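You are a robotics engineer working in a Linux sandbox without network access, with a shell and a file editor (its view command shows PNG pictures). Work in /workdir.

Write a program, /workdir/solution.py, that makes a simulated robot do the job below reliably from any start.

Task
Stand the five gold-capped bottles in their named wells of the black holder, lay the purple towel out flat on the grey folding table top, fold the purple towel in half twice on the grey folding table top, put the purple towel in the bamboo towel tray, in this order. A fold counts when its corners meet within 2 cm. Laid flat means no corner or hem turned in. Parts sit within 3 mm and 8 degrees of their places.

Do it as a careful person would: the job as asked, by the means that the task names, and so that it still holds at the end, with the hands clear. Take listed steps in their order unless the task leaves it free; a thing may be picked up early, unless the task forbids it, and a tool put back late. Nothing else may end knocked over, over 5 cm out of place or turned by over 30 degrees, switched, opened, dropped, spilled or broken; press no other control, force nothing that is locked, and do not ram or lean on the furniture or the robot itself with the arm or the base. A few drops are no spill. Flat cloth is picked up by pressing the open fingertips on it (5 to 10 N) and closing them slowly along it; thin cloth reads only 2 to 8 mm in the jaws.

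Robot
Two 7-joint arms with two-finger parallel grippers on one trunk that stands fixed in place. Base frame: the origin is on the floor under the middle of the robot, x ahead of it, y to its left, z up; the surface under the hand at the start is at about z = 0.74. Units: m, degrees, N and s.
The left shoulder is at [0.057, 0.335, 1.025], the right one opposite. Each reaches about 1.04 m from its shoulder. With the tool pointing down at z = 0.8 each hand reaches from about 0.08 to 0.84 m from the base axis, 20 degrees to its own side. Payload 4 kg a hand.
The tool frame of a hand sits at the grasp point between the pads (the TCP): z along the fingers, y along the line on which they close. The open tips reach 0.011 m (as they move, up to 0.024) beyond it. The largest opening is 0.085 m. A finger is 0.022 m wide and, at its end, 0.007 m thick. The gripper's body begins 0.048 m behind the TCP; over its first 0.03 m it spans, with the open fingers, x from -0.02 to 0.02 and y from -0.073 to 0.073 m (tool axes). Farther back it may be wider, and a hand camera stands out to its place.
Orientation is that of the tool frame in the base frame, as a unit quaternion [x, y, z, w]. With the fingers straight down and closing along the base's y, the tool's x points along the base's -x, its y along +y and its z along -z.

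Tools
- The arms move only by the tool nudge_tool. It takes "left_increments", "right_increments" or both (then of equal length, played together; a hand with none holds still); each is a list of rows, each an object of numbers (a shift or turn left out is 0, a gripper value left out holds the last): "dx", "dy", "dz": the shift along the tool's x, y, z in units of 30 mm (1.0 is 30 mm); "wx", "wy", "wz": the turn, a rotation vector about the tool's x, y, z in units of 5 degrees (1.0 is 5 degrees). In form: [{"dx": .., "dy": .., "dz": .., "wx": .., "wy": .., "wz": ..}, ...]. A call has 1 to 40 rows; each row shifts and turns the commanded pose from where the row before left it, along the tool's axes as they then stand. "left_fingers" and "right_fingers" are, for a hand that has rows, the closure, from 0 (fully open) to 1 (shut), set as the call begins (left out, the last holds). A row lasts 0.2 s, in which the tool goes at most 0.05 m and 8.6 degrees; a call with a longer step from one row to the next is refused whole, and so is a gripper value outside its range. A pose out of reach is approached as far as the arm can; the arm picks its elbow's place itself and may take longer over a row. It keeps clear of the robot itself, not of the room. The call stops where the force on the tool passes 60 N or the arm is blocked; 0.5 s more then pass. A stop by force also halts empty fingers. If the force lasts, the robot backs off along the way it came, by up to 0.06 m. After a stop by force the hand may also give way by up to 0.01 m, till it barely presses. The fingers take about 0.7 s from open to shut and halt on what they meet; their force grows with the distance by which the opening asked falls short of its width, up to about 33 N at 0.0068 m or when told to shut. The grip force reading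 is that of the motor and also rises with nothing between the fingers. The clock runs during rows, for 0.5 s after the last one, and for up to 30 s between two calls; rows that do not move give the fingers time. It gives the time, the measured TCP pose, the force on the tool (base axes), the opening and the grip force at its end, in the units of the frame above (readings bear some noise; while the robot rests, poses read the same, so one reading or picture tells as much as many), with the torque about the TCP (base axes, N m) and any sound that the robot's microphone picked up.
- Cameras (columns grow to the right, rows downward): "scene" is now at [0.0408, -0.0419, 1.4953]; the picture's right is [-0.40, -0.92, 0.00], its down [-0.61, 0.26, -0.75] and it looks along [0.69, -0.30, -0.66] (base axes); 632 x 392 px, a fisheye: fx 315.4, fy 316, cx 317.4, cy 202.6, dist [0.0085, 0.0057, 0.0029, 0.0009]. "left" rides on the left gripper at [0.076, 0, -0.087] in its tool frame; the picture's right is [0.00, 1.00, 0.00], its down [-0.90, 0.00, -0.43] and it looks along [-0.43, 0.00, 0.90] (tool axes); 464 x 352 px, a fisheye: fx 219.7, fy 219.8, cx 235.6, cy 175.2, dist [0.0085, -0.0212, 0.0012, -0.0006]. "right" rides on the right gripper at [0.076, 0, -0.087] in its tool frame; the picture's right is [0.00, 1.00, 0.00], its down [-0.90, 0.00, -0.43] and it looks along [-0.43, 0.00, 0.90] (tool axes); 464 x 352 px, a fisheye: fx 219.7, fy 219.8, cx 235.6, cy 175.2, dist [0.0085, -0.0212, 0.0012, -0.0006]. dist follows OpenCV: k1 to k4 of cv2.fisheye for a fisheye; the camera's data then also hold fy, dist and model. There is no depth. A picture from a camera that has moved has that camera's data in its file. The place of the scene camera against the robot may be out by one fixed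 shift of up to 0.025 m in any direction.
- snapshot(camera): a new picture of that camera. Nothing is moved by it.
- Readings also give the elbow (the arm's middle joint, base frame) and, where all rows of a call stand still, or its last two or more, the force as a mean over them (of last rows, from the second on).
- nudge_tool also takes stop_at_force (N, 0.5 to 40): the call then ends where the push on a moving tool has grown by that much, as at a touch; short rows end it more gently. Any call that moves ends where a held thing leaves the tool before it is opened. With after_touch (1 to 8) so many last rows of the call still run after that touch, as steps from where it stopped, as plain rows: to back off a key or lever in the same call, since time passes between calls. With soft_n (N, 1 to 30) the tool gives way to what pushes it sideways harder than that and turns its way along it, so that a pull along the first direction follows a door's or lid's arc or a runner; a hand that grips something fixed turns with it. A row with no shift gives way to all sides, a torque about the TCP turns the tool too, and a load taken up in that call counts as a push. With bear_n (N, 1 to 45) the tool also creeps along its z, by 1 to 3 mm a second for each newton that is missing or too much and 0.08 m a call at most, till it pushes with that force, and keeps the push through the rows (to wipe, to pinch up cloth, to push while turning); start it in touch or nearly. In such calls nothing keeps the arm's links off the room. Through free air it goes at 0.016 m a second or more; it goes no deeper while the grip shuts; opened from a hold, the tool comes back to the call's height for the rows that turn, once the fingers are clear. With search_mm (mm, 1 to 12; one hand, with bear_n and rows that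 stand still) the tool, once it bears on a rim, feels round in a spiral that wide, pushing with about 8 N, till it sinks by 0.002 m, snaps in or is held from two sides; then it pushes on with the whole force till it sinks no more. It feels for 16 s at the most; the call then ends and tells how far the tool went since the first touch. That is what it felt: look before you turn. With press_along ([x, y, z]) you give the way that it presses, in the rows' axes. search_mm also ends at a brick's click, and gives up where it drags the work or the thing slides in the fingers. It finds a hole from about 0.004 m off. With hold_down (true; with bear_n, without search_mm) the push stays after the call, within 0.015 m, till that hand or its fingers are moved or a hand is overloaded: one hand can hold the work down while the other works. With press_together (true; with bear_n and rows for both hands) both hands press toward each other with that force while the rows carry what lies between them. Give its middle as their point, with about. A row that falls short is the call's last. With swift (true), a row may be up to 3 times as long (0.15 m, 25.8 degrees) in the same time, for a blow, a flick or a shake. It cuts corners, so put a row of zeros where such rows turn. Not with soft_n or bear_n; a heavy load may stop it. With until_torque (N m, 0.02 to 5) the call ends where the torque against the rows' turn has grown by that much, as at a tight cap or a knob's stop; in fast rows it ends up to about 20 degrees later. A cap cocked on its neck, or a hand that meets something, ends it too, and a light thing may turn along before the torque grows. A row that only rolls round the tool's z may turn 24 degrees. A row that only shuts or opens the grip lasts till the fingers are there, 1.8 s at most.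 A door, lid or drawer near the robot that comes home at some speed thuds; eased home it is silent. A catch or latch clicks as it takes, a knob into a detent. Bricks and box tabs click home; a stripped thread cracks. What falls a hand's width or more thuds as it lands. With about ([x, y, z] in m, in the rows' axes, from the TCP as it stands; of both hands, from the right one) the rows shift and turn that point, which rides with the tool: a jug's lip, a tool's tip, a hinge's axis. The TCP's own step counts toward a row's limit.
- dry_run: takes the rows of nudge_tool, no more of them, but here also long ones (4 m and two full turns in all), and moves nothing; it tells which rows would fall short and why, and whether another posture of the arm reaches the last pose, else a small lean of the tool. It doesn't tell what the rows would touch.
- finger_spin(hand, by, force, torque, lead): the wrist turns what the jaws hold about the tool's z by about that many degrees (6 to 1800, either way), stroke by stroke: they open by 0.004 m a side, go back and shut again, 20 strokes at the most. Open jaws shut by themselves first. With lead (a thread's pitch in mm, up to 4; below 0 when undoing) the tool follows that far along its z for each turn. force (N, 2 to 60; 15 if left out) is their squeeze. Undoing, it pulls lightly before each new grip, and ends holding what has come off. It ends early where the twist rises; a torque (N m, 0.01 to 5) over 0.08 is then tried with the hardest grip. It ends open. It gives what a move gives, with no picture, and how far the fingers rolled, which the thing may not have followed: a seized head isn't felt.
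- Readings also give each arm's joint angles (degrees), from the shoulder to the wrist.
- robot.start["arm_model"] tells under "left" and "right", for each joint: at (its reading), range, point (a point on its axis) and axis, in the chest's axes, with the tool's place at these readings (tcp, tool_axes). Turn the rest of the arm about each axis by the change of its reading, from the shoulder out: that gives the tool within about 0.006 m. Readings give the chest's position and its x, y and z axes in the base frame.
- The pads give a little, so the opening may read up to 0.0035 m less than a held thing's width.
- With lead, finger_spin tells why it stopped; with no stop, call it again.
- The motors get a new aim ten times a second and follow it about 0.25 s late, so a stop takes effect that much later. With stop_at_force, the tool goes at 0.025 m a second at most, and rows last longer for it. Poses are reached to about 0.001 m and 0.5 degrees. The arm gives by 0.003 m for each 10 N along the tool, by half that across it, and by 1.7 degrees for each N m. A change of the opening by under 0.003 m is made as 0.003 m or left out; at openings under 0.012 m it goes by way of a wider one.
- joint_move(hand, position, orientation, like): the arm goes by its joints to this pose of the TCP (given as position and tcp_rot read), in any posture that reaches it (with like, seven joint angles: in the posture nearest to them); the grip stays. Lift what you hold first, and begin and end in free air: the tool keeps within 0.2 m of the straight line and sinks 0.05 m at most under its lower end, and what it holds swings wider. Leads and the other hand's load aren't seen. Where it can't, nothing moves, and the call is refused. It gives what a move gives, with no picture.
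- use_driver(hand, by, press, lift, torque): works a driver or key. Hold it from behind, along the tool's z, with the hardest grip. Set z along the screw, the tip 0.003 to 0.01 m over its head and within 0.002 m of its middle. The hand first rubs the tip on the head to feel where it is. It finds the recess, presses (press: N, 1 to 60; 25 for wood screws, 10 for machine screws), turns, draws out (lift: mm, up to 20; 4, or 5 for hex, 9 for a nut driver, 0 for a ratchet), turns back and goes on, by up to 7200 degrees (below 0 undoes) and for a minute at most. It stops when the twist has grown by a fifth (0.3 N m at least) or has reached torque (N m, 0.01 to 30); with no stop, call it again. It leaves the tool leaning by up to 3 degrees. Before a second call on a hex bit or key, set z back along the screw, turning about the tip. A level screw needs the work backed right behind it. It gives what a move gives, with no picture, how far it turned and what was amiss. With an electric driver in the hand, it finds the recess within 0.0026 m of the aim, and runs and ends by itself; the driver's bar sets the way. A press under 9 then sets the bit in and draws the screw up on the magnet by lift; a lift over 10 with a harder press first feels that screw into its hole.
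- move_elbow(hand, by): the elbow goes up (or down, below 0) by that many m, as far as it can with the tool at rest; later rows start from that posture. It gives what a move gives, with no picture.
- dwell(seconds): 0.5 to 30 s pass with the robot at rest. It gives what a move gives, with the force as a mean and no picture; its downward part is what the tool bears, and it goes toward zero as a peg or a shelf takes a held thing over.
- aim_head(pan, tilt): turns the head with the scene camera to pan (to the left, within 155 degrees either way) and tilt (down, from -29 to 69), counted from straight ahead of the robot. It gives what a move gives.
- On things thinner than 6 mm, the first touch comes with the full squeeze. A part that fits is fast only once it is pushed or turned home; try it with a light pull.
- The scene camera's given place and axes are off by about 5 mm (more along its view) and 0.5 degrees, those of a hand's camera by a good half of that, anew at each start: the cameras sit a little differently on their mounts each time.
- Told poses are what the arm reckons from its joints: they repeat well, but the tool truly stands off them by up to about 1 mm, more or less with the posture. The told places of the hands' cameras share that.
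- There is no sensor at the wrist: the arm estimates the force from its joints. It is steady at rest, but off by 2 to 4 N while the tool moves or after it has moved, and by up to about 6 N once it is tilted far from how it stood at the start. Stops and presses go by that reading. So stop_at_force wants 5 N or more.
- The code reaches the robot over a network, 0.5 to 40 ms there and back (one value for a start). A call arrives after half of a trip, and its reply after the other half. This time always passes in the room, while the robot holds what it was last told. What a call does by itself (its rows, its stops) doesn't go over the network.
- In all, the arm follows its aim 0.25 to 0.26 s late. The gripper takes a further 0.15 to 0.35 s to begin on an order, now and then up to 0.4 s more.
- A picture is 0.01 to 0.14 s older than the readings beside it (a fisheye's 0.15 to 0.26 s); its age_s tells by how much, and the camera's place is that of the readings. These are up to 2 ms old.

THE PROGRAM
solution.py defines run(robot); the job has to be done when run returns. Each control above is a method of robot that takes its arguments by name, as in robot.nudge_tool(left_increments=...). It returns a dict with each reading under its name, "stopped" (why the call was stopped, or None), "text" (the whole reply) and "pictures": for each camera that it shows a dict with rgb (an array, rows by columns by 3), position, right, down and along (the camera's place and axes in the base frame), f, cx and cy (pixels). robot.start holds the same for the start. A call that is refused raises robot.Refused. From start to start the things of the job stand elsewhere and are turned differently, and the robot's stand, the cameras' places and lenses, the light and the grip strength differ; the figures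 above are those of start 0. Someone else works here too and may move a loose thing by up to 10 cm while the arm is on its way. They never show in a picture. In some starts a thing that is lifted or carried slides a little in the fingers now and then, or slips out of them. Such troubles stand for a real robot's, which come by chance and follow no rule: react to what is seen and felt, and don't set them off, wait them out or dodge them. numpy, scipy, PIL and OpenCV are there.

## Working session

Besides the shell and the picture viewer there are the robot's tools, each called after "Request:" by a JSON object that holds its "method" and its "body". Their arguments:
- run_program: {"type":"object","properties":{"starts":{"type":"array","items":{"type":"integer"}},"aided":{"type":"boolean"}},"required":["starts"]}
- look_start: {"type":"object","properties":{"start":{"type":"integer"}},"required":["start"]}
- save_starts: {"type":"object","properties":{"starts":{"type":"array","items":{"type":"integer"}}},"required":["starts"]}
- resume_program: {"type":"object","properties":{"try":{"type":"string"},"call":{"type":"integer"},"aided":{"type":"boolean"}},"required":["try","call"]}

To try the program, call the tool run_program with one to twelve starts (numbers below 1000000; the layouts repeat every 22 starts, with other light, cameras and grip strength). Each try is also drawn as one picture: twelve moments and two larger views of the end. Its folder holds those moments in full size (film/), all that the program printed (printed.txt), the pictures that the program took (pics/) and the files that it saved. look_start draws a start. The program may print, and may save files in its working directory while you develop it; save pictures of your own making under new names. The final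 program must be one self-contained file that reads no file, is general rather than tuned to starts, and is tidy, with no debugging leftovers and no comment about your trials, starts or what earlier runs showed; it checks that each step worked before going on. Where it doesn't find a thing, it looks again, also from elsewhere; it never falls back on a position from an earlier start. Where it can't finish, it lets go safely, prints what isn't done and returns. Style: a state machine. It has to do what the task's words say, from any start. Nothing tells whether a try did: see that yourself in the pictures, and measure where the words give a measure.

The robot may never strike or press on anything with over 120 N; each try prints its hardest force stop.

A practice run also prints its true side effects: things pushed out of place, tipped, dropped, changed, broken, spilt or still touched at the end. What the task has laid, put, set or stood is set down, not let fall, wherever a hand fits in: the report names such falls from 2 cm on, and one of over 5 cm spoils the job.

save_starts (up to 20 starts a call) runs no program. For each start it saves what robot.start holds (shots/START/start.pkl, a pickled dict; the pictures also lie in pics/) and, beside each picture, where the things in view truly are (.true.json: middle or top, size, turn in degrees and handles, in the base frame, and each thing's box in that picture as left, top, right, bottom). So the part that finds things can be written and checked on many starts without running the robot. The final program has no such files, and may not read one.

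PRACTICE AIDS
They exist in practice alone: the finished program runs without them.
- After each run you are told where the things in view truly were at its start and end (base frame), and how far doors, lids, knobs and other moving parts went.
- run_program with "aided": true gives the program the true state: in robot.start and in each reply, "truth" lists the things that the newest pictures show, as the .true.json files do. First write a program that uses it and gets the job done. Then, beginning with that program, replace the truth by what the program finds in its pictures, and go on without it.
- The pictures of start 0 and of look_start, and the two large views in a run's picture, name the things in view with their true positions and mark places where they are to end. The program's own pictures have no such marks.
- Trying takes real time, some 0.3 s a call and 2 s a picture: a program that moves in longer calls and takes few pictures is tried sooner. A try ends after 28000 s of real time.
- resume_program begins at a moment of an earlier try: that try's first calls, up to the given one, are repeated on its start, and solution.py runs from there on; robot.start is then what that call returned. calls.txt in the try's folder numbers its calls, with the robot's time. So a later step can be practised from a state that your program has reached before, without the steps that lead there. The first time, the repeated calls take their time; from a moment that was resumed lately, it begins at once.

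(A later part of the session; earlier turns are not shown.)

```bash
cd /workdir && cat > tools/sheet2.py <<'E'
import pickle,numpy as np,cv2,sys
ims=[]
for s in (0,1,4,8,9,21):
    d=pickle.load(open(f'shots/{s}/start.pkl','rb'))
    im=d['pictures']['left']['rgb'][...,::-1].copy()
    ims.append(cv2.resize(im[0:300,0:360],None,fx=1.8,fy=1.8,interpolation=cv2.INTER_CUBIC))
cv2.imwrite('v/a.jpg',np.vstack([np.hstack(ims[:3]),np.hstack(ims[3:])]))
E
python3 tools/sheet2.py; python3 - <<'E'
import json,numpy as np
for s in range(22):
    for t in json.load(open(f'/workdir/shots/{s}/pics/000_scene.true.json'))['things']:
        if t['name']=='purple towel': print(s,np.round(np.array(t['own_corners'])-np.array(t['centre'])*[1,1,0],3).tolist(),t['top_z'])
E
```

```text
0 [[0.118, 0.054, 0.744], [0.018, -0.012, 0.743], [0.027, -0.123, 0.743], [-0.134, 0.036, 0.743]] 0.804
1 [[0.107, 0.067, 0.748], [0.013, -0.012, 0.742], [0.049, -0.121, 0.748], [-0.127, 0.02, 0.743]] 0.8
2 [[0.106, 0.077, 0.746], [0.021, -0.008, 0.742], [0.061, -0.114, 0.748], [-0.142, 0.003, 0.743]] 0.8
3 [[0.115, 0.058, 0.746], [0.017, -0.019, 0.742], [0.007, -0.158, 0.743], [-0.133, 0.0, 0.743]] 0.802
4 [[0.116, 0.059, 0.745], [0.015, -0.012, 0.743], [0.039, -0.076, 0.766], [-0.13, 0.014, 0.743]] 0.799
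5 [[0.117, 0.061, 0.746], [0.016, -0.007, 0.743], [-0.013, -0.162, 0.743], [-0.125, 0.001, 0.743]] 0.804
6 [[0.084, 0.098, 0.748], [0.015, -0.002, 0.742], [0.091, -0.055, 0.764], [-0.134, -0.028, 0.743]] 0.8
7 [[0.127, 0.038, 0.745], [0.012, -0.014, 0.743], [-0.028, -0.159, 0.743], [-0.136, 0.045, 0.743]] 0.8
8 [[0.099, 0.077, 0.744], [0.019, -0.007, 0.743], [0.07, -0.096, 0.743], [-0.151, 0.007, 0.743]] 0.8
9 [[0.114, 0.073, 0.748], [0.014, -0.008, 0.743], [0.033, -0.149, 0.743], [-0.133, -0.004, 0.743]] 0.806
10 [[0.082, 0.097, 0.746], [0.015, -0.007, 0.742], [0.086, -0.072, 0.765], [-0.142, -0.005, 0.743]] 0.804
11 [[0.105, 0.076, 0.746], [0.016, -0.01, 0.742], [0.042, -0.109, 0.743], [-0.124, 0.008, 0.743]] 0.805
12 [[0.113, 0.064, 0.746], [0.013, -0.008, 0.743], [0.02, -0.149, 0.743], [-0.142, 0.026, 0.743]] 0.801
13 [[0.109, 0.065, 0.746], [0.015, -0.012, 0.743], [-0.011, -0.155, 0.743], [-0.131, 0.015, 0.743]] 0.798
14 [[0.124, 0.032, 0.747], [0.004, -0.013, 0.743], [-0.033, -0.149, 0.769], [-0.117, 0.074, 0.743]] 0.806
15 [[0.102, 0.084, 0.745], [0.023, -0.011, 0.743], [0.023, -0.162, 0.743], [-0.141, 0.007, 0.743]] 0.805
16 [[0.095, 0.084, 0.745], [0.018, -0.014, 0.743], [0.057, -0.045, 0.743], [-0.13, -0.014, 0.743]] 0.806
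17 [[0.102, 0.079, 0.745], [0.015, -0.008, 0.742], [0.042, -0.137, 0.745], [-0.139, 0.013, 0.743]] 0.803
18 [[0.073, 0.108, 0.745], [0.017, -0.003, 0.742], [0.102, -0.07, 0.748], [-0.158, -0.03, 0.743]] 0.8
19 [[0.105, 0.068, 0.745], [0.019, -0.009, 0.742], [0.065, -0.096, 0.743], [-0.142, 0.005, 0.743]] 0.798
20 [[0.109, 0.067, 0.745], [0.016, -0.011, 0.743], [0.006, -0.149, 0.743], [-0.141, 0.022, 0.743]] 0.802
21 [[0.106, 0.073, 0.748], [0.013, -0.013, 0.743], [0.049, -0.1, 0.743], [-0.131, 0.035, 0.743]] 0.807
```

View /workdir/v/a.jpg

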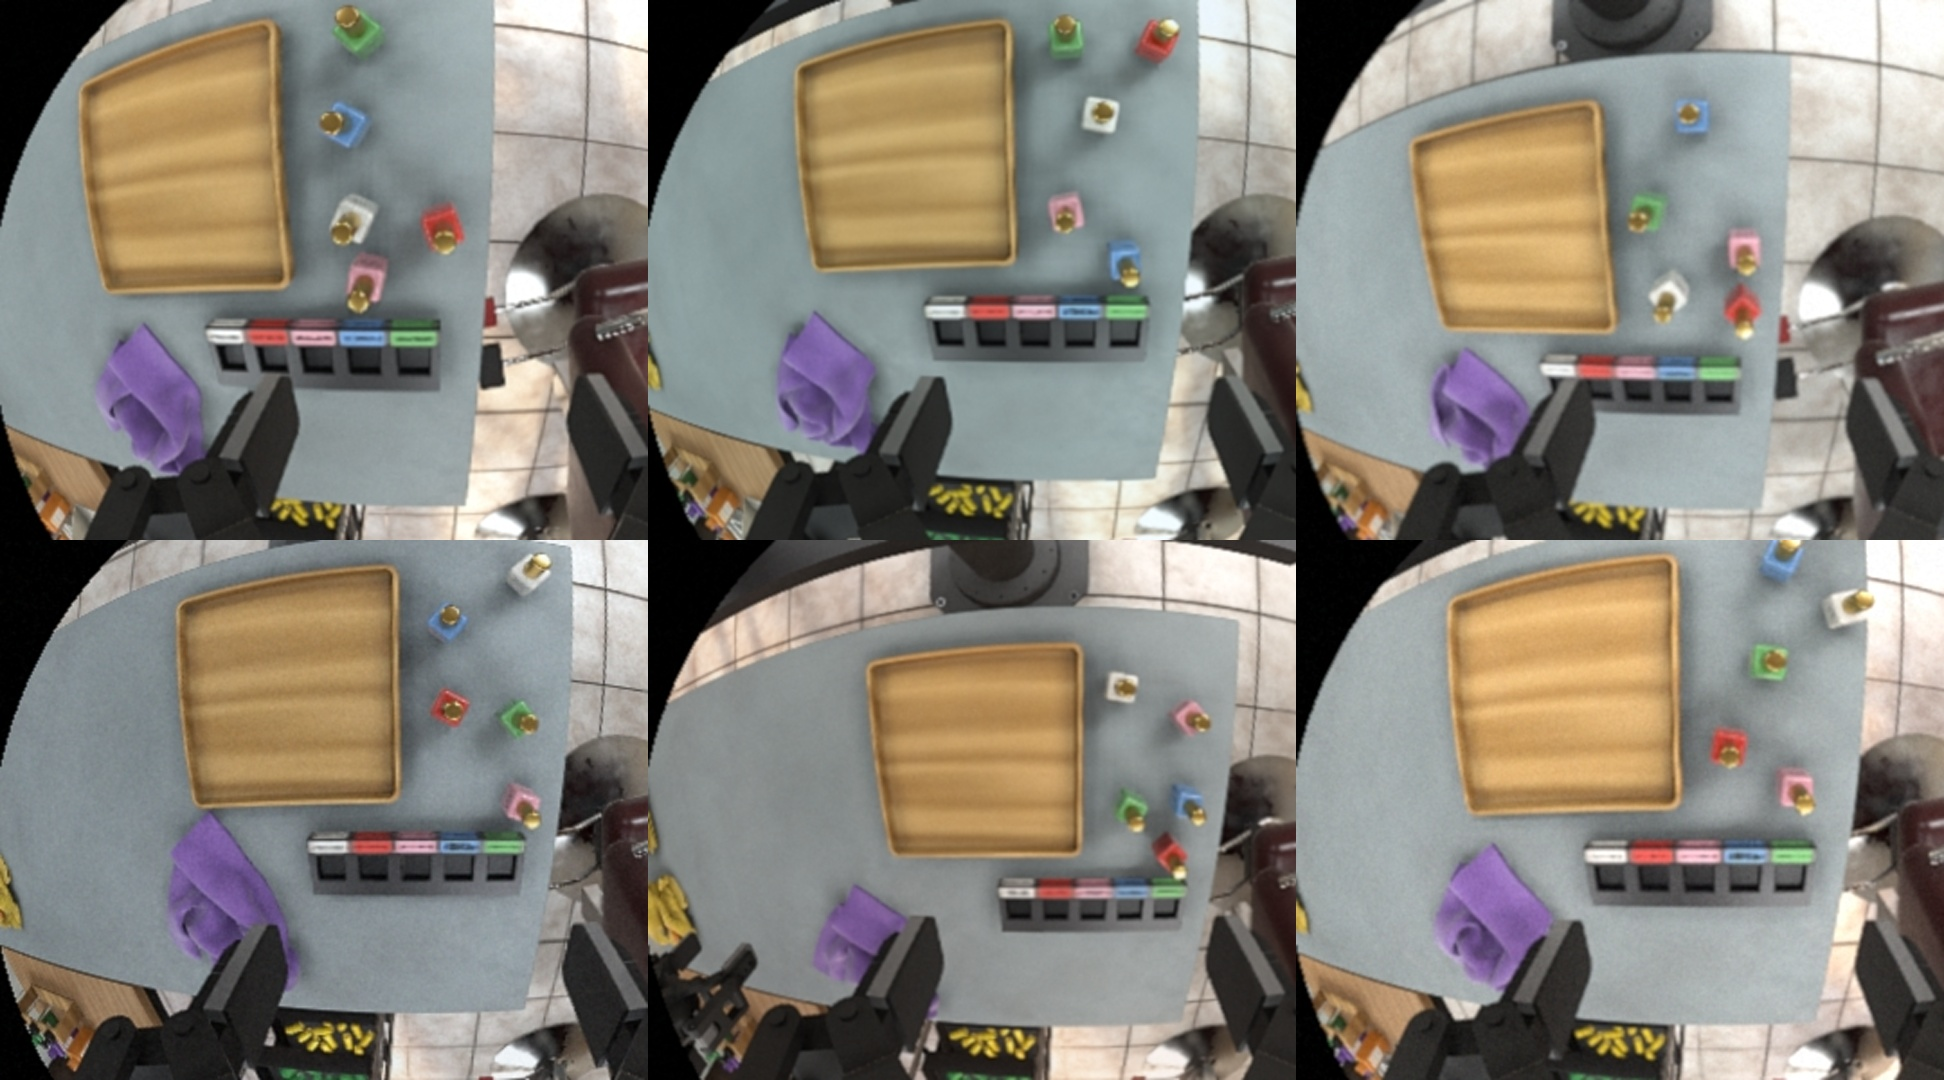

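View /workdir/runs/003_start1/pics/000_left.png

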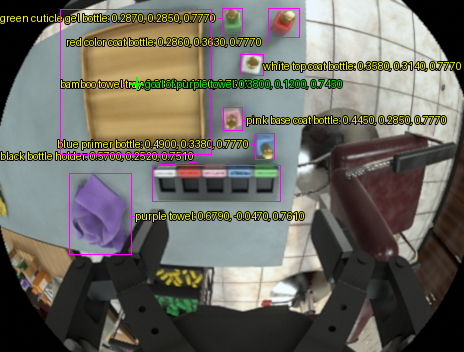

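```bash
cd /workdir && cat > lib0.py <<'E'
import numpy as np, cv2, json, pickle
from scipy.spatial.transform import Rotation as Rot, Slerp
def down(yaw=0.0, pitch=0.0):
    """tool down; yaw about base z; pitch>0 leans fingers toward tool -x"""
    return Rot.from_euler('z',yaw,degrees=True)*Rot.from_quat([0,1,0,0])*Rot.from_euler('y',-pitch,degrees=True)
class Bot:
    def __init__(s,robot):
        s.r=robot; s.last=robot.start; s.n=0
        s.cmd={h:s.meas(h) for h in ('left','right')}
    def meas(s,h):
        return np.array(s.last[h+'_position'],float),Rot.from_quat(s.last[h+'_tcp_rot'])
    def rows(s,h,wps,n):
        p,R=s.meas(h); out=[]
        for (p1,R1),k in zip(wps,n):
            p0,R0=p,R; rv=(R0.inv()*R1).as_rotvec()
            for i in range(1,k+1):
                pn=p0+(np.array(p1)-p0)*i/k; Rn=R0*Rot.from_rotvec(rv*i/k)
                d=R.inv().apply(pn-p)/0.03; w=np.degrees((R.inv()*Rn).as_rotvec())/5
                out.append(dict(zip(('dx','dy','dz','wx','wy','wz'),map(float,[*d,*w]))))
                p,R=pn,Rn
        return out
    def move(s,step=0.04,astep=8,fingers={},hold=0,**kw):
        W={}
        for h in ('left','right'):
            if h in kw:
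                w=kw.pop(h); W[h]=w if isinstance(w,list) else [w]
        n=None
        for h,w in W.items():
            p,R=s.meas(h); k=[]
            for p1,R1 in w:
                k.append(max(1,int(np.ceil(max(np.linalg.norm(np.array(p1)-p)/step,np.degrees((R.inv()*R1).magnitude())/astep)))));p,R=np.array(p1),R1
            n=k if n is None else np.maximum(n,k)
        a={h+'_increments':s.rows(h,w,n)+[{'dx':0}]*hold for h,w in W.items()}
        for h,f in fingers.items(): a[h+'_fingers']=f
        s.last=s.r.nudge_tool(**a,**kw)
        return s.last
    def grip(s,h,f,n=4,**kw):
        s.last=s.r.nudge_tool(**{h+'_increments':[{'dx':0}]*n,h+'_fingers':f},**kw); return s.last
    def snap(s,cam,name=None):
        r=s.r.snapshot(camera=cam)
        p=r['pictures'][cam]
        if name: pickle.dump({'pic':p,'truth':r.get('truth'),'r':{k:v for k,v in r.items() if k not in('pictures','truth')}},open(name+'.pkl','wb'))
        return p
    def show(s,h,tag=''):
        l=s.last
        print(tag,h,'t',l['t'],l[h+'_position'],'F',l[h+'_force'],'w',l[h+'_grip_width'],l[h+'_grip_force'],'q',l[h+'_joint angles'],l['stopped'])
E
cat > solution.py <<'E'
import os,sys
print(os.getcwd(),os.listdir('.'),__file__ if '__file__' in globals() else None)
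sys.path.insert(0,'/workdir')
from lib0 import *
def run(robot):
    print(robot.start.keys())
    print(robot.start.get('truth'))
    b=Bot(robot)
    r=b.move(left=([0.6,0.25,0.92],down(0)),right=([0.45,-0.4,1.0],down(0)))
    print(r.keys()); print(r['text']); print(r['pictures'].keys())
    b.snap('left','a')
    b.move(left=([0.69,0.2,0.84],down(0)))
    b.snap('left','b')
    b.move(left=([0.78,-0.05,0.92],down(0)))
    b.show('left')
    b.snap('left','c')
    r=robot.aim_head(pan=-20,tilt=50); print(r['text'],r['pictures'].keys())
    b.move(left=([0.5,0.3,1.0],down(0)))
    b.snap('scene','d')
E
```

```text
(no output)
```

Request:
{"method": "run_program", "body": {"starts": [0], "aided": true}}

```text
start 0: the program ran to its end; ended at 9 s after 9 calls; force stops 0; side effects: none; picture: runs/004_start0/film.png
truly, at the start (base frame, m): green cuticle gel bottle middle [0.389, 0.255, 0.777], turned 135.0 degrees; blue primer bottle middle [0.462, 0.245, 0.777], turned -123.0 degrees; pink base coat bottle middle [0.586, 0.257, 0.777], turned -14.0 degrees; red color coat bottle middle [0.543, 0.318, 0.777], turned -161.0 degrees; white top coat bottle middle [0.536, 0.249, 0.777], turned 65.0 degrees; purple towel middle [0.775, -0.05, 0.759], its own corners [[0.893, 0.004, 0.744], [0.793, -0.062, 0.743], [0.802, -0.173, 0.743], [0.641, -0.014, 0.743]], 31% lying open; grey folding table top top [0.62, -0.27, 0.74], turned -90.0 degrees; towel tray top [0.48, 0.07, 0.745], turned -90.0 degrees; black bottle holder middle [0.67, 0.202, 0.751], turned -90.0 degrees; bamboo towel tray middle [0.48, 0.07, 0.751], turned -90.0 degrees
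truly, at the end (base frame, m): green cuticle gel bottle middle [0.389, 0.255, 0.777], turned 135.0 degrees; blue primer bottle middle [0.462, 0.245, 0.777], turned -123.0 degrees; pink base coat bottle middle [0.586, 0.257, 0.777], turned -14.0 degrees; red color coat bottle middle [0.543, 0.318, 0.777], turned -161.0 degrees; white top coat bottle middle [0.536, 0.249, 0.777], turned 65.0 degrees; purple towel middle [0.775, -0.05, 0.759], its own corners [[0.893, 0.004, 0.744], [0.793, -0.062, 0.743], [0.802, -0.173, 0.743], [0.641, -0.014, 0.743]], 31% lying open; grey folding table top top [0.62, -0.27, 0.74], turned -90.0 degrees; towel tray top [0.48, 0.07, 0.745], turned -90.0 degrees; black bottle holder middle [0.67, 0.202, 0.751], turned -90.0 degrees; bamboo towel tray middle [0.48, 0.07, 0.751], turned -90.0 degrees; folded yellow t-shirt middle [0.48, -0.744, 0.771], turned -89.0 degrees; folded yellow t-shirt middle [0.49, -0.74, 0.75], turned -91.0 degrees
entre': [0.67, 0.202, 0.751], 'size': [0.232, 0.068, 0.022], 'yaw': -90.0, 'tilt': 0, 'foot_top_z': [0.74, 0.762]}, {'name': 'bamboo towel tray', 'centre': [0.48, 0.07, 0.751], 'size': [0.235, 0.235, 0.022], 'yaw': -90.0, 'tilt': 0, 'foot_top_z': [0.74, 0.762]}]
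dict_keys(['stopped', 'text', 't', 'left_position', 'left_tcp_rot', 'left_force', 'left_ft_torque', 'left_grip_width', 'left_grip_force', 'left_joint angles', 'left_elbow', 'right_position', 'right_tcp_rot', 'right_force', 'right_ft_torque', 'right_grip_width', 'right_grip_force', 'right_joint angles', 'right_elbow', "left joints allow a turn about the tool's z of", "right joints allow a turn about the tool's z of", 'chest position', 'chest axes', 'head pan, tilt', 'truth', 'pictures'])
t: 1.8
left_position: [0.5999, 0.2501, 0.9196]
left_tcp_rot: [-0.001, 1.0, 0.0, -0.002]
left_force: [-0.4, -1.2, 0.3]
left_ft_torque: [0.08, -0.04, 0.06]
left_grip_width: 0.0853
left_grip_force: 0.1
left_joint angles: [-20.0, 52.1, -61.3, 74.4, 44.9, 78.6, 140.3]
left_elbow: [0.3659, 0.45, 1.287]
right_position: [0.4497, -0.4003, 1.0004]
right_tcp_rot: [0.0, 1.0, 0.002, 0.002]
right_force: [-0.3, 0.0, 0.7]
right_ft_torque: [-0.01, 0.0, 0.02]
right_grip_width: 0.0853
right_grip_force: 0.0
right_joint angles: [-49.6, 23.0, -54.5, 97.1, 19.6, 70.0, 170.6]
right_elbow: [0.157, -0.4569, 1.414]
left joints allow a turn about the tool's z of: [40.0, -360.0]
right joints allow a turn about the tool's z of: [360.0, -50.0]
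chest position: [0.0001, 0.0001, 1.0248]
chest axes: [[1.0, -0.0001, 0.0], [0.0001, 1.0, 0.0], [0.0, 0.0, 1.0]]
head pan, tilt: [-23.4, 41.3]
dict_keys([])
 left t 5.0 [0.7327, 0.0753, 0.88] F [0.2, 1.2, -1.0] w 0.0853 0.0 q [20.6, 77.5, -49.9, 1.1, 49.8, 101.3, 158.9] None
t: 6.1
left_position: [0.7329, 0.0757, 0.8808]
left_tcp_rot: [0.004, 1.0, -0.002, 0.004]
left_force: [0.3, 1.1, -1.0]
left_ft_torque: [-0.22, 0.17, 0.06]
left_grip_width: 0.0853
left_grip_force: 0.0
left_joint angles: [20.6, 77.4, -49.9, 1.1, 49.8, 101.2, 158.9]
left_elbow: [0.4459, 0.1929, 1.1211]
right_position: [0.4497, -0.4005, 1.0003]
right_tcp_rot: [0.0, 1.0, 0.0, 0.001]
right_force: [-0.4, 0.4, 0.0]
right_ft_torque: [-0.09, 0.01, 0.01]
right_grip_width: 0.0853
right_grip_force: 0.0
right_joint angles: [-49.3, 23.0, -54.3, 97.0, 19.7, 70.2, 170.4]
right_elbow: [0.1581, -0.456, 1.4143]
chest position: [0.0001, 0.0001, 1.0248]
chest axes: [[1.0, 0.0, 0.0], [0.0, 1.0, 0.0], [0.0, 0.0, 1.0]]
head pan, tilt: [-20.0, 50.0] dict_keys([])
```

```bash
cd /workdir && ls -R runs/004_start0 && head -c 1500 runs/004_start0/printed.txt; cat runs/004_start0/calls.txt | cut -c1-200
```

```text
runs/004_start0:
a.pkl
b.pkl
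c.pkl
calls.txt
d.pkl
film
film.png
pics
printed.txt
solution.py

runs/004_start0/film:
00_0s.png
01_0s.png
02_6s.png
03_6s.png
04_6s.png
05_6s.png
06_9s.png
07_9s.png
08_9s.png
09_9s.png
10_9s.png
11_9s.png

runs/004_start0/pics:
000_left.json
000_left.png
000_right.json
000_right.png
000_scene.json
000_scene.png
002_left.json
002_left.png
004_left.json
004_left.png
006_left.json
006_left.png
010_scene.json
010_scene.png
/workdir/runs/004_start0 ['.link', 'solution.py', 'printed.txt', 'pics'] solution.py
dict_keys(['stopped', 'text', 't', 'left_position', 'left_tcp_rot', 'left_force', 'left_ft_torque', 'left_grip_width', 'left_grip_force', 'left_joint angles', 'left_elbow', 'right_position', 'right_tcp_rot', 'right_force', 'right_ft_torque', 'right_grip_width', 'right_grip_force', 'right_joint angles', 'right_elbow', 'chest position', 'chest axes', 'head pan, tilt', 'truth', 'pictures', 'arm_model'])
[{'name': 'green cuticle gel bottle', 'centre': [0.389, 0.255, 0.777], 'size': [0.028, 0.028, 0.074], 'yaw': 135.0, 'tilt': 0, 'foot_top_z': [0.74, 0.814]}, {'name': 'blue primer bottle', 'centre': [0.462, 0.245, 0.777], 'size': [0.028, 0.028, 0.074], 'yaw': -123.0, 'tilt': 0, 'foot_top_z': [0.74, 0.814]}, {'name': 'pink base coat bottle', 'centre': [0.586, 0.257, 0.777], 'size': [0.028, 0.028, 0.074], 'yaw': -14.0, 'tilt': 0, 'foot_top_z': [0.74, 0.814]}, {'name': 'red color coat bottle', 'centre': [0.543, 0.318, 0.777], 'size': [0.028, 0.028, 0.074], 'yaw': -161.0, 'tilt': 0, 'foot_top_z': [0.74, 0.814]}, {'name': 'white top coat bottle', 'centre': [0.536, 0.249, 0.777], 'size': [0.028, 0.028, 0.074], 'yaw': 65.0, 'tilt': 0, 'foot_top_z': [0.74, 0.814]}, {'name': 'purple towel', 'centre': [0.775, -0.05, 0.759], 'corners': [[0.641, -0.014, 0.743], [0.802, -0.173, 0.743], [0.893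, 0.004, 0.744], [0.72, 0.039, 0.743]], 'top_z': 0.804, 'own_corners': [[0.893, 0.004, 0.744], [0.793, -0.062, 0.743], [1 1.8 s nudge_tool
2 1.8 s snapshot
3 3.1 s nudge_tool
4 3.1 s snapshot
5 5.0 s nudge_tool
6 5.0 s snapshot
7 6.1 s aim_head
8 9.1 s nudge_tool
9 9.2 s snapshot
```

View /workdir/runs/004_start0/film.png

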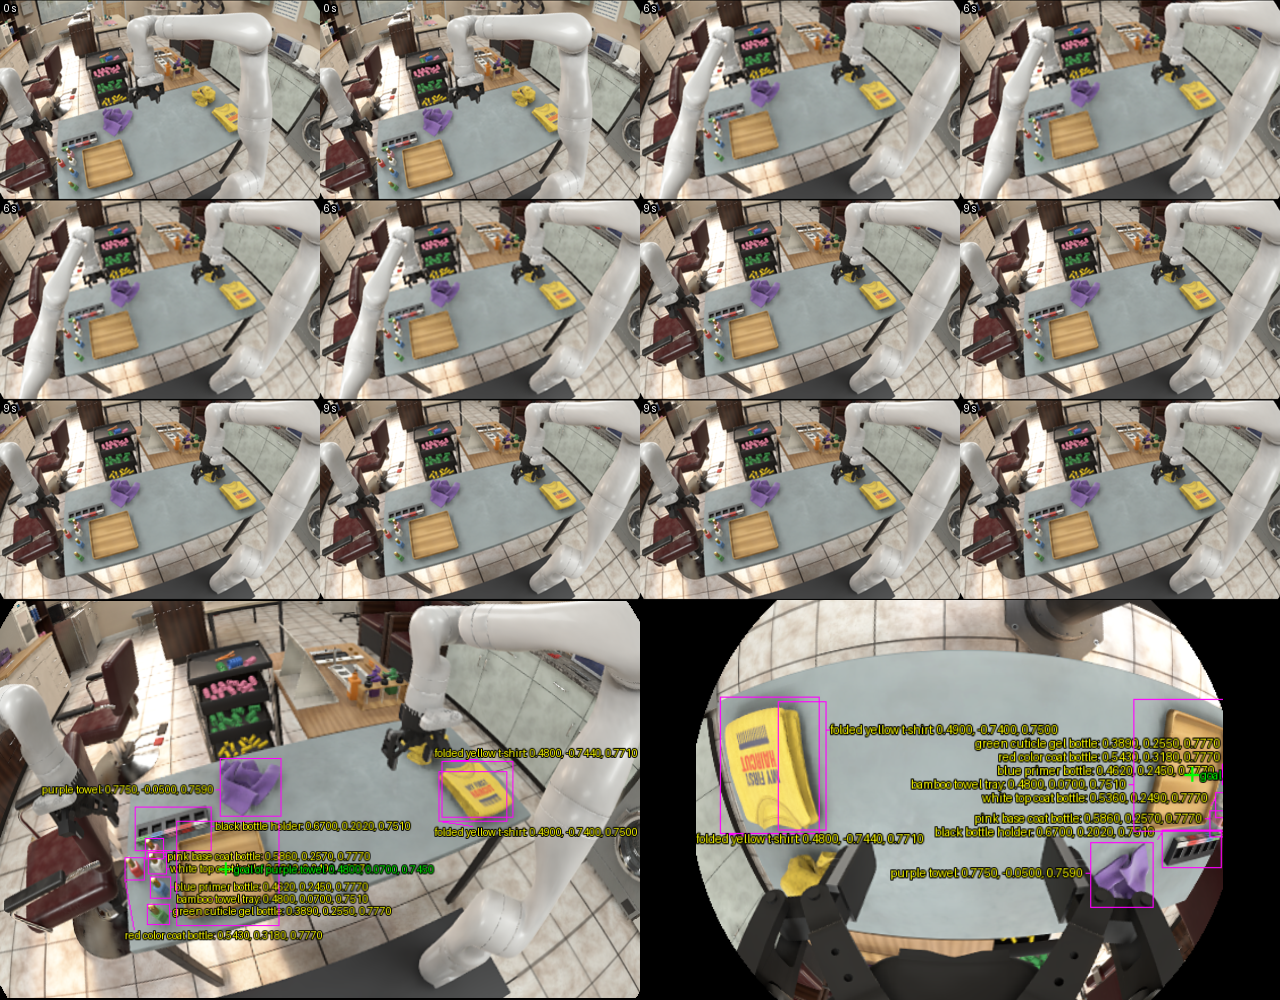

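```bash
cd /workdir && cat > tools/cat.py <<'E'
import sys,cv2,numpy as np
# usage: cat.py out scale cols files...
out,sc,cols=sys.argv[1],float(sys.argv[2]),int(sys.argv[3])
ims=[]
for f in sys.argv[4:]:
    im=cv2.imread(f); im=cv2.resize(im,None,fx=sc,fy=sc,interpolation=cv2.INTER_CUBIC if sc>1 else cv2.INTER_AREA)
    cv2.putText(im,f.split('/')[-1][:-4],(3,14),0,0.5,(0,255,255),1); ims.append(im)
H=max(i.shape[0] for i in ims);W=max(i.shape[1] for i in ims)
ims=[np.pad(i,((0,H-i.shape[0]),(0,W-i.shape[1]),(0,0))) for i in ims]
while len(ims)%cols: ims.append(ims[0]*0)
cv2.imwrite(out,np.vstack([np.hstack(ims[k:k+cols]) for k in range(0,len(ims),cols)]),[cv2.IMWRITE_JPEG_QUALITY,90])
E
python3 tools/cat.py v/a.jpg 1.8 2 runs/004_start0/pics/00[24]_left.png
```

```text
(no output)
```

View /workdir/v/a.jpg

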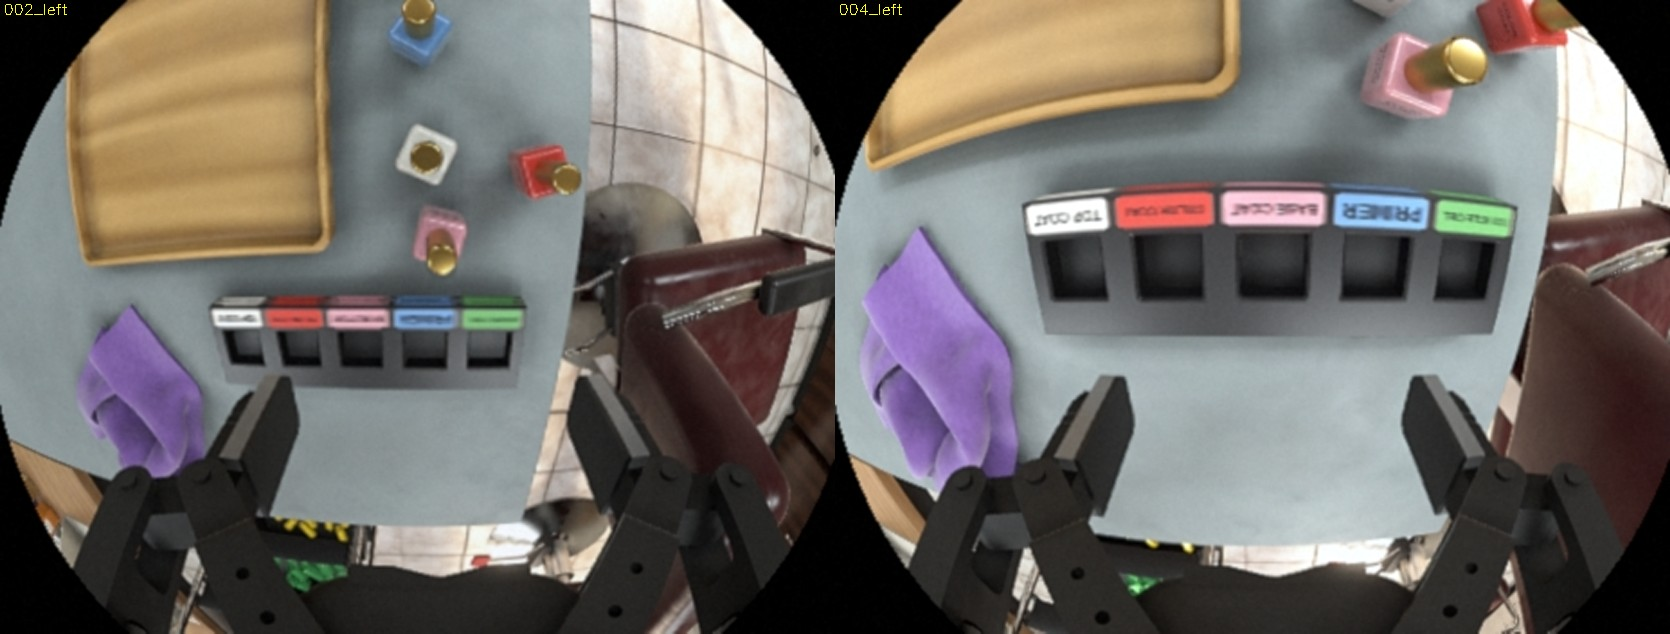

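```bash
cd /workdir && cat > solution.py <<'E'
import os,sys,time
sys.path.insert(0,'/workdir')
from lib0 import *
def run(robot):
    b=Bot(robot); h='right'
    b.move(right=([0.5,-0.3,0.80],down(0))); b.show(h,'at')
    b.grip(h,0,2); b.show(h,'still')
    b.grip(h,0,2); b.show(h,'still')
    for f in (0,0.2,0.4,0.5,0.6,0.7,0.8,0.9,1.0):
        b.move(right=([0.5,-0.3,0.775],down(0)),fingers={h:f},hold=4); b.show(h,f'f={f}')
        b.move(right=([0.5,-0.3,0.74],down(0)),step=0.002,stop_at_force=5); b.show(h,'   touch')
        b.grip(h,f,3); b.show(h,'   rest')
    print(b.last['text'])
    b.move(right=([0.5,-0.3,0.775],down(0)),fingers={h:0.5},hold=4); b.show(h,'up')
    b.move(right=([0.5,-0.3,0.764],down(0))); b.show(h,'near')
    b.grip(h,0.5,6,bear_n=7); b.show(h,'bear')
    print(b.last['text'])
    b.grip(h,1.0,6,bear_n=7); b.show(h,'bear shut')
    print(b.last['text'])
    b.grip(h,1.0,2); b.show(h,'still')
    b.move(right=([0.5,-0.3,0.85],down(0))); b.show(h,'up')
    r=robot.dry_run(right_increments=b.rows(h,[([0.9,0.1,0.78],down(0))],[5])); print(r)
E
```

```text
(no output)
```

Request:
{"method": "run_program", "body": {"starts": [0]}}

```text
start 0: the program ran to its end; ended at 58 s after 37 calls; force stops 0; side effects: none; picture: runs/005_start0/film.png
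truly, at the start (base frame, m): green cuticle gel bottle middle [0.389, 0.255, 0.777], turned 135.0 degrees; blue primer bottle middle [0.462, 0.245, 0.777], turned -123.0 degrees; pink base coat bottle middle [0.586, 0.257, 0.777], turned -14.0 degrees; red color coat bottle middle [0.543, 0.318, 0.777], turned -161.0 degrees; white top coat bottle middle [0.536, 0.249, 0.777], turned 65.0 degrees; purple towel middle [0.775, -0.05, 0.759], its own corners [[0.893, 0.004, 0.744], [0.793, -0.062, 0.743], [0.802, -0.173, 0.743], [0.641, -0.014, 0.743]], 31% lying open; grey folding table top top [0.62, -0.27, 0.74], turned -90.0 degrees; towel tray top [0.48, 0.07, 0.745], turned -90.0 degrees; black bottle holder middle [0.67, 0.202, 0.751], turned -90.0 degrees; bamboo towel tray middle [0.48, 0.07, 0.751], turned -90.0 degrees
truly, at the end (base frame, m): green cuticle gel bottle middle [0.389, 0.255, 0.777], turned 135.0 degrees; blue primer bottle middle [0.462, 0.245, 0.777], turned -123.0 degrees; pink base coat bottle middle [0.586, 0.257, 0.777], turned -14.0 degrees; red color coat bottle middle [0.543, 0.318, 0.777], turned -161.0 degrees; white top coat bottle middle [0.536, 0.249, 0.777], turned 65.0 degrees; purple towel middle [0.775, -0.05, 0.759], its own corners [[0.893, 0.004, 0.744], [0.793, -0.062, 0.743], [0.802, -0.173, 0.743], [0.641, -0.014, 0.743]], 31% lying open; grey folding table top top [0.62, -0.27, 0.74], turned -90.0 degrees; towel tray top [0.48, 0.07, 0.745], turned -90.0 degrees; black bottle holder middle [0.67, 0.202, 0.751], turned -90.0 degrees; bamboo towel tray middle [0.48, 0.07, 0.751], turned -90.0 degrees
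, 0.9876]
left_tcp_rot: [-0.001, 1.0, 0.0, 0.0]
left_force: [-0.2, -0.4, 0.0]
left_mean force: [-0.2, -0.4, -0.01]
left_ft_torque: [0.04, -0.06, -0.01]
left_grip_width: 0.0853
left_grip_force: 0.0
left_joint angles: [-32.5, 43.2, -68.0, 80.8, 39.8, 82.2, 144.9]
left_elbow: [0.2941, 0.4899, 1.336]
right_position: [0.4998, -0.3001, 0.7621]
right_tcp_rot: [0.001, 1.0, 0.0, -0.002]
right_force: [-1.7, 1.4, 8.2]
right_mean force: [-0.96, 1.33, 5.55]
right_ft_torque: [-0.23, 0.01, 0.08]
right_grip_width: 0.0428
right_grip_force: 0.6
right_joint angles: [-19.2, 47.8, -35.2, 106.3, 41.7, 39.9, 139.3]
right_elbow: [0.35, -0.4379, 1.3101]
right joints allow a turn about the tool's z of: [360.0, -60.0]
chest position: [-0.0, 0.0002, 1.0248]
chest axes: [[1.0, 0.0, 0.0002], [0.0, 1.0, -0.0001], [-0.0002, 0.0001, 1.0]]
head pan, tilt: [-23.4, 41.3]
bear shut right t 56.4 [0.5015, -0.301, 0.7638] F [0.9, -0.3, 6.1] w 0.0 27.1 q [-19.4, 47.6, -35.4, 106.1, 41.6, 40.0, 139.6] None
t: 56.4
left_position: [0.5467, 0.3072, 0.9876]
left_tcp_rot: [-0.001, 1.0, 0.0, 0.0]
left_force: [-0.2, -0.3, 0.0]
left_mean force: [-0.2, -0.32, 0.0]
left_ft_torque: [0.02, -0.06, 0.0]
left_grip_width: 0.0853
left_grip_force: 0.1
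left_joint angles: [-32.5, 43.2, -68.0, 80.8, 39.8, 82.2, 144.9]
left_elbow: [0.2941, 0.4899, 1.336]
right_position: [0.5015, -0.301, 0.7638]
right_tcp_rot: [0.0, 1.0, 0.001, 0.0]
right_force: [0.9, -0.3, 6.1]
right_mean force: [0.7, -0.27, 6.31]
right_ft_torque: [-0.38, -0.21, -0.01]
right_grip_width: 0.0
right_grip_force: 27.1
right_joint angles: [-19.4, 47.6, -35.4, 106.1, 41.6, 40.0, 139.6]
right_elbow: [0.3489, -0.439, 1.311]
right joints allow a turn about the tool's z of: [360.0, -60.0]
chest position: [-0.0, 0.0001, 1.0248]
chest axes: [[1.0, 0.0, 0.0001], [0.0, 1.0, 0.0], [-0.0001, 0.0, 1.0]]
head pan, tilt: [-23.4, 41.3]
still right t 57.3 [0.5015, -0.301, 0.7638] F [1.0, -0.4, 6.0] w 0.0 26.6 q [-19.4, 47.6, -35.4, 106.1, 41.6, 40.0, 139.6] None
up right t 58.4 [0.4983, -0.2993, 0.8468] F [0.5, 2.3, 0.6] w 0.0 27.3 q [-24.1, 39.6, -43.1, 103.3, 34.1, 50.8, 145.2] None
{'stopped': None, 'text': 'right hand would fall short: row 4, 5 (row 4: joint 4 at its end (1 is at the shoulder); short by 0.115 m and 0.0 degrees; no clear posture reaches the last pose from here)', 'right hand would fall short': 'row 4, 5 (row 4: joint 4 at its end (1 is at the shoulder); short by 0.115 m and 0.0 degrees; no clear posture reaches the last pose from here)', 'pictures': {}}
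```

```bash
cd /workdir; cat $(ls -d runs/* | tail -1)/printed.txt | cut -c1-400
```

```text
at right t 2.0 [0.4989, -0.2999, 0.8005] F [0.3, 0.9, 0.0] w 0.0853 0.4 q [-20.9, 43.5, -37.9, 105.5, 37.2, 44.1, 142.9] None
still right t 3.0 [0.499, -0.2998, 0.8] F [0.4, 0.3, 0.0] w 0.0853 0.1 q [-20.8, 43.5, -37.7, 105.6, 37.3, 44.0, 142.7] None
still right t 4.0 [0.4987, -0.2997, 0.7998] F [0.2, 0.6, 0.0] w 0.0853 0.2 q [-20.8, 43.5, -37.7, 105.6, 37.4, 43.9, 142.7] None
f=0 right t 5.5 [0.5004, -0.3002, 0.7752] F [-0.2, 1.3, 1.0] w 0.0853 0.0 q [-19.4, 46.1, -35.6, 105.9, 39.6, 41.1, 141.0] None
   touch right t 9.0 [0.5007, -0.2995, 0.7507] F [-0.7, 2.0, 0.8] w 0.0853 0.7 q [-17.9, 48.6, -33.3, 106.5, 41.9, 38.0, 139.1] stopped in row 15 (right hand): the force on the tool changed by as much as was asked; the commanded pose now lies on the row's line, as far along as the tool got
   rest right t 10.1 [0.5008, -0.2994, 0.7508] F [-0.5, 2.4, 0.7] w 0.0853 0.3 q [-17.9, 48.6, -33.3, 106.4, 41.9, 38.0, 139.1] None
f=0.2 right t 11.7 [0.4996, -0.301, 0.7748] F [-0.1, 2.1, 0.5] w 0.068 0.1 q [-19.6, 46.2, -35.7, 106.0, 39.8, 41.1, 140.9] None
   touch right t 14.6 [0.4995, -0.2998, 0.7568] F [-0.8, 0.8, 0.9] w 0.0685 0.4 q [-18.4, 48.0, -34.0, 106.5, 41.5, 38.8, 139.4] stopped in row 12 (right hand): the force on the tool changed by as much as was asked; the commanded pose now lies on the row's line, as far along as the tool got
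   rest right t 15.7 [0.4997, -0.2999, 0.7568] F [-0.7, 0.8, 0.5] w 0.0685 0.3 q [-18.4, 48.0, -34.0, 106.5, 41.5, 38.8, 139.4] None
f=0.4 right t 17.3 [0.4998, -0.2997, 0.7743] F [-1.0, 0.4, -0.7] w 0.0512 0.0 q [-19.3, 46.1, -35.6, 106.3, 40.2, 40.8, 140.3] None
   touch right t 19.7 [0.5003, -0.2997, 0.7608] F [-1.1, 0.0, 0.7] w 0.0512 0.0 q [-18.5, 47.5, -34.3, 106.5, 41.5, 39.1, 139.3] stopped in row 9 (right hand): the force on the tool changed by as much as was asked; the commanded pose now lies on the row's line, as far along as the tool got
   rest right t 20.8 [0.5004, -0.2996, 0.7608] F [-1.2, 0.1, 0.1] w 0.0512 0.1 q [-18.5, 47.5, -34.3, 106.5, 41.5, 39.1, 139.3] None
f=0.5 right t 22.3 [0.4994, -0.3, 0.7749] F [-0.7, 1.2, -1.3] w 0.042 0.1 q [-20.0, 46.0, -36.0, 106.6, 40.2, 40.4, 140.6] None
   touch right t 24.6 [0.4996, -0.3006, 0.7622] F [-0.6, 1.4, 1.2] w 0.042 0.0 q [-18.8, 47.4, -34.6, 106.6, 41.5, 39.3, 139.4] stopped in row 9 (right hand): the force on the tool changed by as much as was asked; the commanded pose now lies on the row's line, as far along as the tool got
   rest right t 25.7 [0.4996, -0.3005, 0.7623] F [-0.5, 1.9, 0.7] w 0.042 0.0 q [-18.8, 47.4, -34.6, 106.6, 41.5, 39.3, 139.4] None
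f=0.6 right t 27.2 [0.4997, -0.2993, 0.7745] F [-0.1, 2.0, -1.0] w 0.034 0.1 q [-19.4, 46.2, -35.8, 106.3, 40.3, 40.9, 140.2] None
   touch right t 29.4 [0.4998, -0.3, 0.763] F [0.5, 2.1, 1.8] w 0.034 0.0 q [-18.8, 47.3, -34.8, 106.5, 41.4, 39.5, 139.4] stopped in row 8 (right hand): the force on the tool changed by as much as was asked; the commanded pose now lies on the row's line, as far along as the tool got
   rest right t 30.5 [0.4999, -0.3, 0.763] F [0.5, 2.3, 1.5] w 0.034 0.0 q [-18.8, 47.3, -34.8, 106.5, 41.4, 39.5, 139.3] None
f=0.7 right t 32.0 [0.4997, -0.2997, 0.7744] F [1.5, 2.1, 0.5] w 0.0252 0.0 q [-19.8, 46.5, -36.3, 105.8, 39.9, 41.7, 140.8] None
   touch right t 34.2 [0.5002, -0.2994, 0.7639] F [0.2, 1.5, 1.7] w 0.0252 0.1 q [-19.1, 47.6, -35.3, 105.9, 41.0, 40.4, 139.9] stopped in row 8 (right hand): the force on the tool changed by as much as was asked; the commanded pose now lies on the row's line, as far along as the tool got
   rest right t 35.3 [0.5003, -0.2994, 0.7639] F [0.5, 1.5, 1.6] w 0.0252 0.1 q [-19.1, 47.6, -35.3, 105.9, 41.0, 40.4, 139.9] None
f=0.8 right t 36.8 [0.4998, -0.2997, 0.7744] F [0.5, 1.6, -0.5] w 0.0172 0.0 q [-19.9, 46.3, -36.1, 106.4, 40.4, 40.7, 140.4] None
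   touch right t 38.9 [0.5, -0.3003, 0.7642] F [0.5, 2.1, 1.2] w 0.0172 0.1 q [-19.4, 47.3, -35.2, 106.6, 41.4, 39.5, 139.6] stopped in row 8 (right hand): the force on the tool changed by as much as was asked; the commanded pose now lies on the row's line, as far along as the tool got
   rest right t 40.0 [0.5, -0.3004, 0.7642] F [0.7, 2.0, 1.0] w 0.0172 0.0 q [-19.4, 47.3, -35.2, 106.6, 41.5, 39.4, 139.6] None
f=0.9 right t 41.6 [0.4993, -0.2997, 0.7752] F [1.2, 1.6, -0.3] w 0.0084 0.1 q [-19.5, 46.2, -36.1, 106.2, 40.5, 41.4, 140.1] None
   touch right t 43.6 [0.4997, -0.3, 0.7642] F [0.3, 1.0, 2.4] w 0.0084 0.0 q [-18.9, 47.3, -35.1, 106.4, 41.5, 40.0, 139.2] stopped in row 8 (right hand): the force on the tool changed by as much as was asked; the commanded pose now lies on the row's line, as far along as the tool got
   rest right t 44.7 [0.4997, -0.3, 0.7642] F [0.0, 0.7, 2.0] w 0.0084 0.0 q [-18.9, 47.3, -35.1, 106.4, 41.5, 40.0, 139.2] None
f=1.0 right t 46.2 [0.5001, -0.2999, 0.7751] F [-0.2, 1.8, -0.4] w 0.0 26.5 q [-20.1, 46.3, -36.4, 106.2, 40.5, 41.0, 140.4] None
   touch right t 48.4 [0.5003, -0.2996, 0.7637] F [-0.6, 2.5, 1.7] w 0.0 26.5 q [-19.3, 47.4, -35.3, 106.5, 41.6, 39.6, 139.4] stopped in row 8 (right hand): the force on the tool changed by as much as was asked; the commanded pose now lies on the row's line, as far along as the tool got
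   rest right t 49.5 [0.5004, -0.2997, 0.7637] F [-0.4, 2.4, 1.2] w 0.0 27.1 q [-19.3, 47.4, -35.3, 106.5, 41.6, 39.6, 139.4] None
t: 49.5
left_position: [0.5468, 0.3072, 0.9875]
left_tcp_rot: [-0.001, 1.0, 0.0, 0.0]
left_force: [-0.3, 0.4, 0.8]
left_mean force: [-0.28, 0.35, 0.79]
left_ft_torque: [-0.06, -0.05, -0.02]
left_grip_width: 0.0853
left_grip_force: 0.1
left_joint angles: [-32.5, 43.2, -68.0, 80.8, 39.8, 82.2, 144.9]
left_elbow: [0.2941, 0.4899, 1.336]
right_position: [0.5004, -0.2997, 0.7637]
right_tcp_rot: [0.0, 1.0, 0.002, 0.001]
right_force: [-0.4, 2.4, 1.2]
right_mean force: [-0.44, 2.62, 1.32]
right_ft_torque: [-0.47, -0.04, 0.16]
right_grip_width: 0.0
right_grip_force: 27.1
right_joint angles: [-19.3, 47.4, -35.3, 106.5, 41.6, 39.6, 139.4]
right_elbow: [0.3479, -0.4379, 1.3121]
right joints allow a turn about the tool's z of: [360.0, -60.0]
chest position: [0.0001, 0.0001, 1.0248]
chest axes: [[1.0, 0.0, 0.0], [0.0, 1.0, 0.0], [0.0, 0.0, 1.0]]
head pan, tilt: [-23.4, 41.3]
up right t 51.0 [0.4994, -0.3001, 0.7748] F [0.0, 2.1, 1.2] w 0.0428 0.3 q [-19.7, 46.2, -36.2, 106.4, 40.7, 41.1, 139.9] None
near right t 51.7 [0.4996, -0.3003, 0.7646] F [-0.2, 1.5, 1.4] w 0.0428 0.0 q [-19.4, 47.6, -35.6, 106.1, 41.2, 40.5, 139.7] None
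bear right t 53.5 [0.4998, -0.3001, 0.7621] F [-1.7, 1.4, 8.2] w 0.0428 0.6 q [-19.2, 47.8, -35.2, 106.3, 41.7, 39.9, 139.3] None
t: 53.5
left_position: [0.5467, 0.3072, 0.9876]
left_tcp_rot: [-0.001, 1.0, 0.0, 0.0]
left_force: [-0.2, -0.4, 0.0]
left_mean force: [-0.2, -0.4, -0.01]
left_ft_torque: [0.04, -0.06, -0.01]
left_grip_width: 0.0853
left_grip_force: 0.0
left_joint angles: [-32.5, 43.2, -68.0, 80.8, 39.8, 82.2, 144.9]
left_elbow: [0.2941, 0.4899, 1.336]
right_position: [0.4998, -0.3001, 0.7621]
right_tcp_rot: [0.001, 1.0, 0.0, -0.002]
right_force: [-1.7, 1.4, 8.2]
right_mean force: [-0.96, 1.33, 5.55]
right_ft_torque: [-0.23, 0.01, 0.08]
right_grip_width: 0.0428
right_grip_force: 0.6
right_joint angles: [-19.2, 47.8, -35.2, 106.3, 41.7, 39.9, 139.3]
right_elbow: [0.35, -0.4379, 1.3101]
right joints allow a turn about the tool's z of: [360.0, -60.0]
chest position: [-0.0, 0.0002, 1.0248]
chest axes: [[1.0, 0.0, 0.0002], [0.0, 1.0, -0.0001], [-0.0002, 0.0001, 1.0]]
head pan, tilt: [-23.4, 41.3]
bear shut right t 56.4 [0.5015, -0.301, 0.7638] F [0.9, -0.3, 6.1] w 0.0 27.1 q [-19.4, 47.6, -35.4, 106.1, 41.6, 40.0, 139.6] None
t: 56.4
left_position: [0.5467, 0.3072, 0.9876]
left_tcp_rot: [-0.001, 1.0, 0.0, 0.0]
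left_force: [-0.2, -0.3, 0.0]
left_mean force: [-0.2, -0.32, 0.0]
left_ft_torque: [0.02, -0.06, 0.0]
left_grip_width: 0.0853
left_grip_force: 0.1
left_joint angles: [-32.5, 43.2, -68.0, 80.8, 39.8, 82.2, 144.9]
left_elbow: [0.2941, 0.4899, 1.336]
right_position: [0.5015, -0.301, 0.7638]
right_tcp_rot: [0.0, 1.0, 0.001, 0.0]
right_force: [0.9, -0.3, 6.1]
right_mean force: [0.7, -0.27, 6.31]
right_ft_torque: [-0.38, -0.21, -0.01]
right_grip_width: 0.0
right_grip_force: 27.1
right_joint angles: [-19.4, 47.6, -35.4, 106.1, 41.6, 40.0, 139.6]
right_elbow: [0.3489, -0.439, 1.311]
right joints allow a turn about the tool's z of: [360.0, -60.0]
chest position: [-0.0, 0.0001, 1.0248]
chest axes: [[1.0, 0.0, 0.0001], [0.0, 1.0, 0.0], [-0.0001, 0.0, 1.0]]
head pan, tilt: [-23.4, 41.3]
still right t 57.3 [0.5015, -0.301, 0.7638] F [1.0, -0.4, 6.0] w 0.0 26.6 q [-19.4, 47.6, -35.4, 106.1, 41.6, 40.0, 139.6] None
up right t 58.4 [0.4983, -0.2993, 0.8468] F [0.5, 2.3, 0.6] w 0.0 27.3 q [-24.1, 39.6, -43.1, 103.3, 34.1, 50.8, 145.2] None
{'stopped': None, 'text': 'right hand would fall short: row 4, 5 (row 4: joint 4 at its end (1 is at the shoulder); short by 0.115 m and 0.0 degrees; no clear posture reaches the last pose from here)', 'right hand would fall short': 'row 4, 5 (row 4: joint 4 at its end (1 is at the shoulder); short by 0.115 m and 0.0 degrees; no clear posture reaches the last pose from here)', 'pictures': {}}
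```

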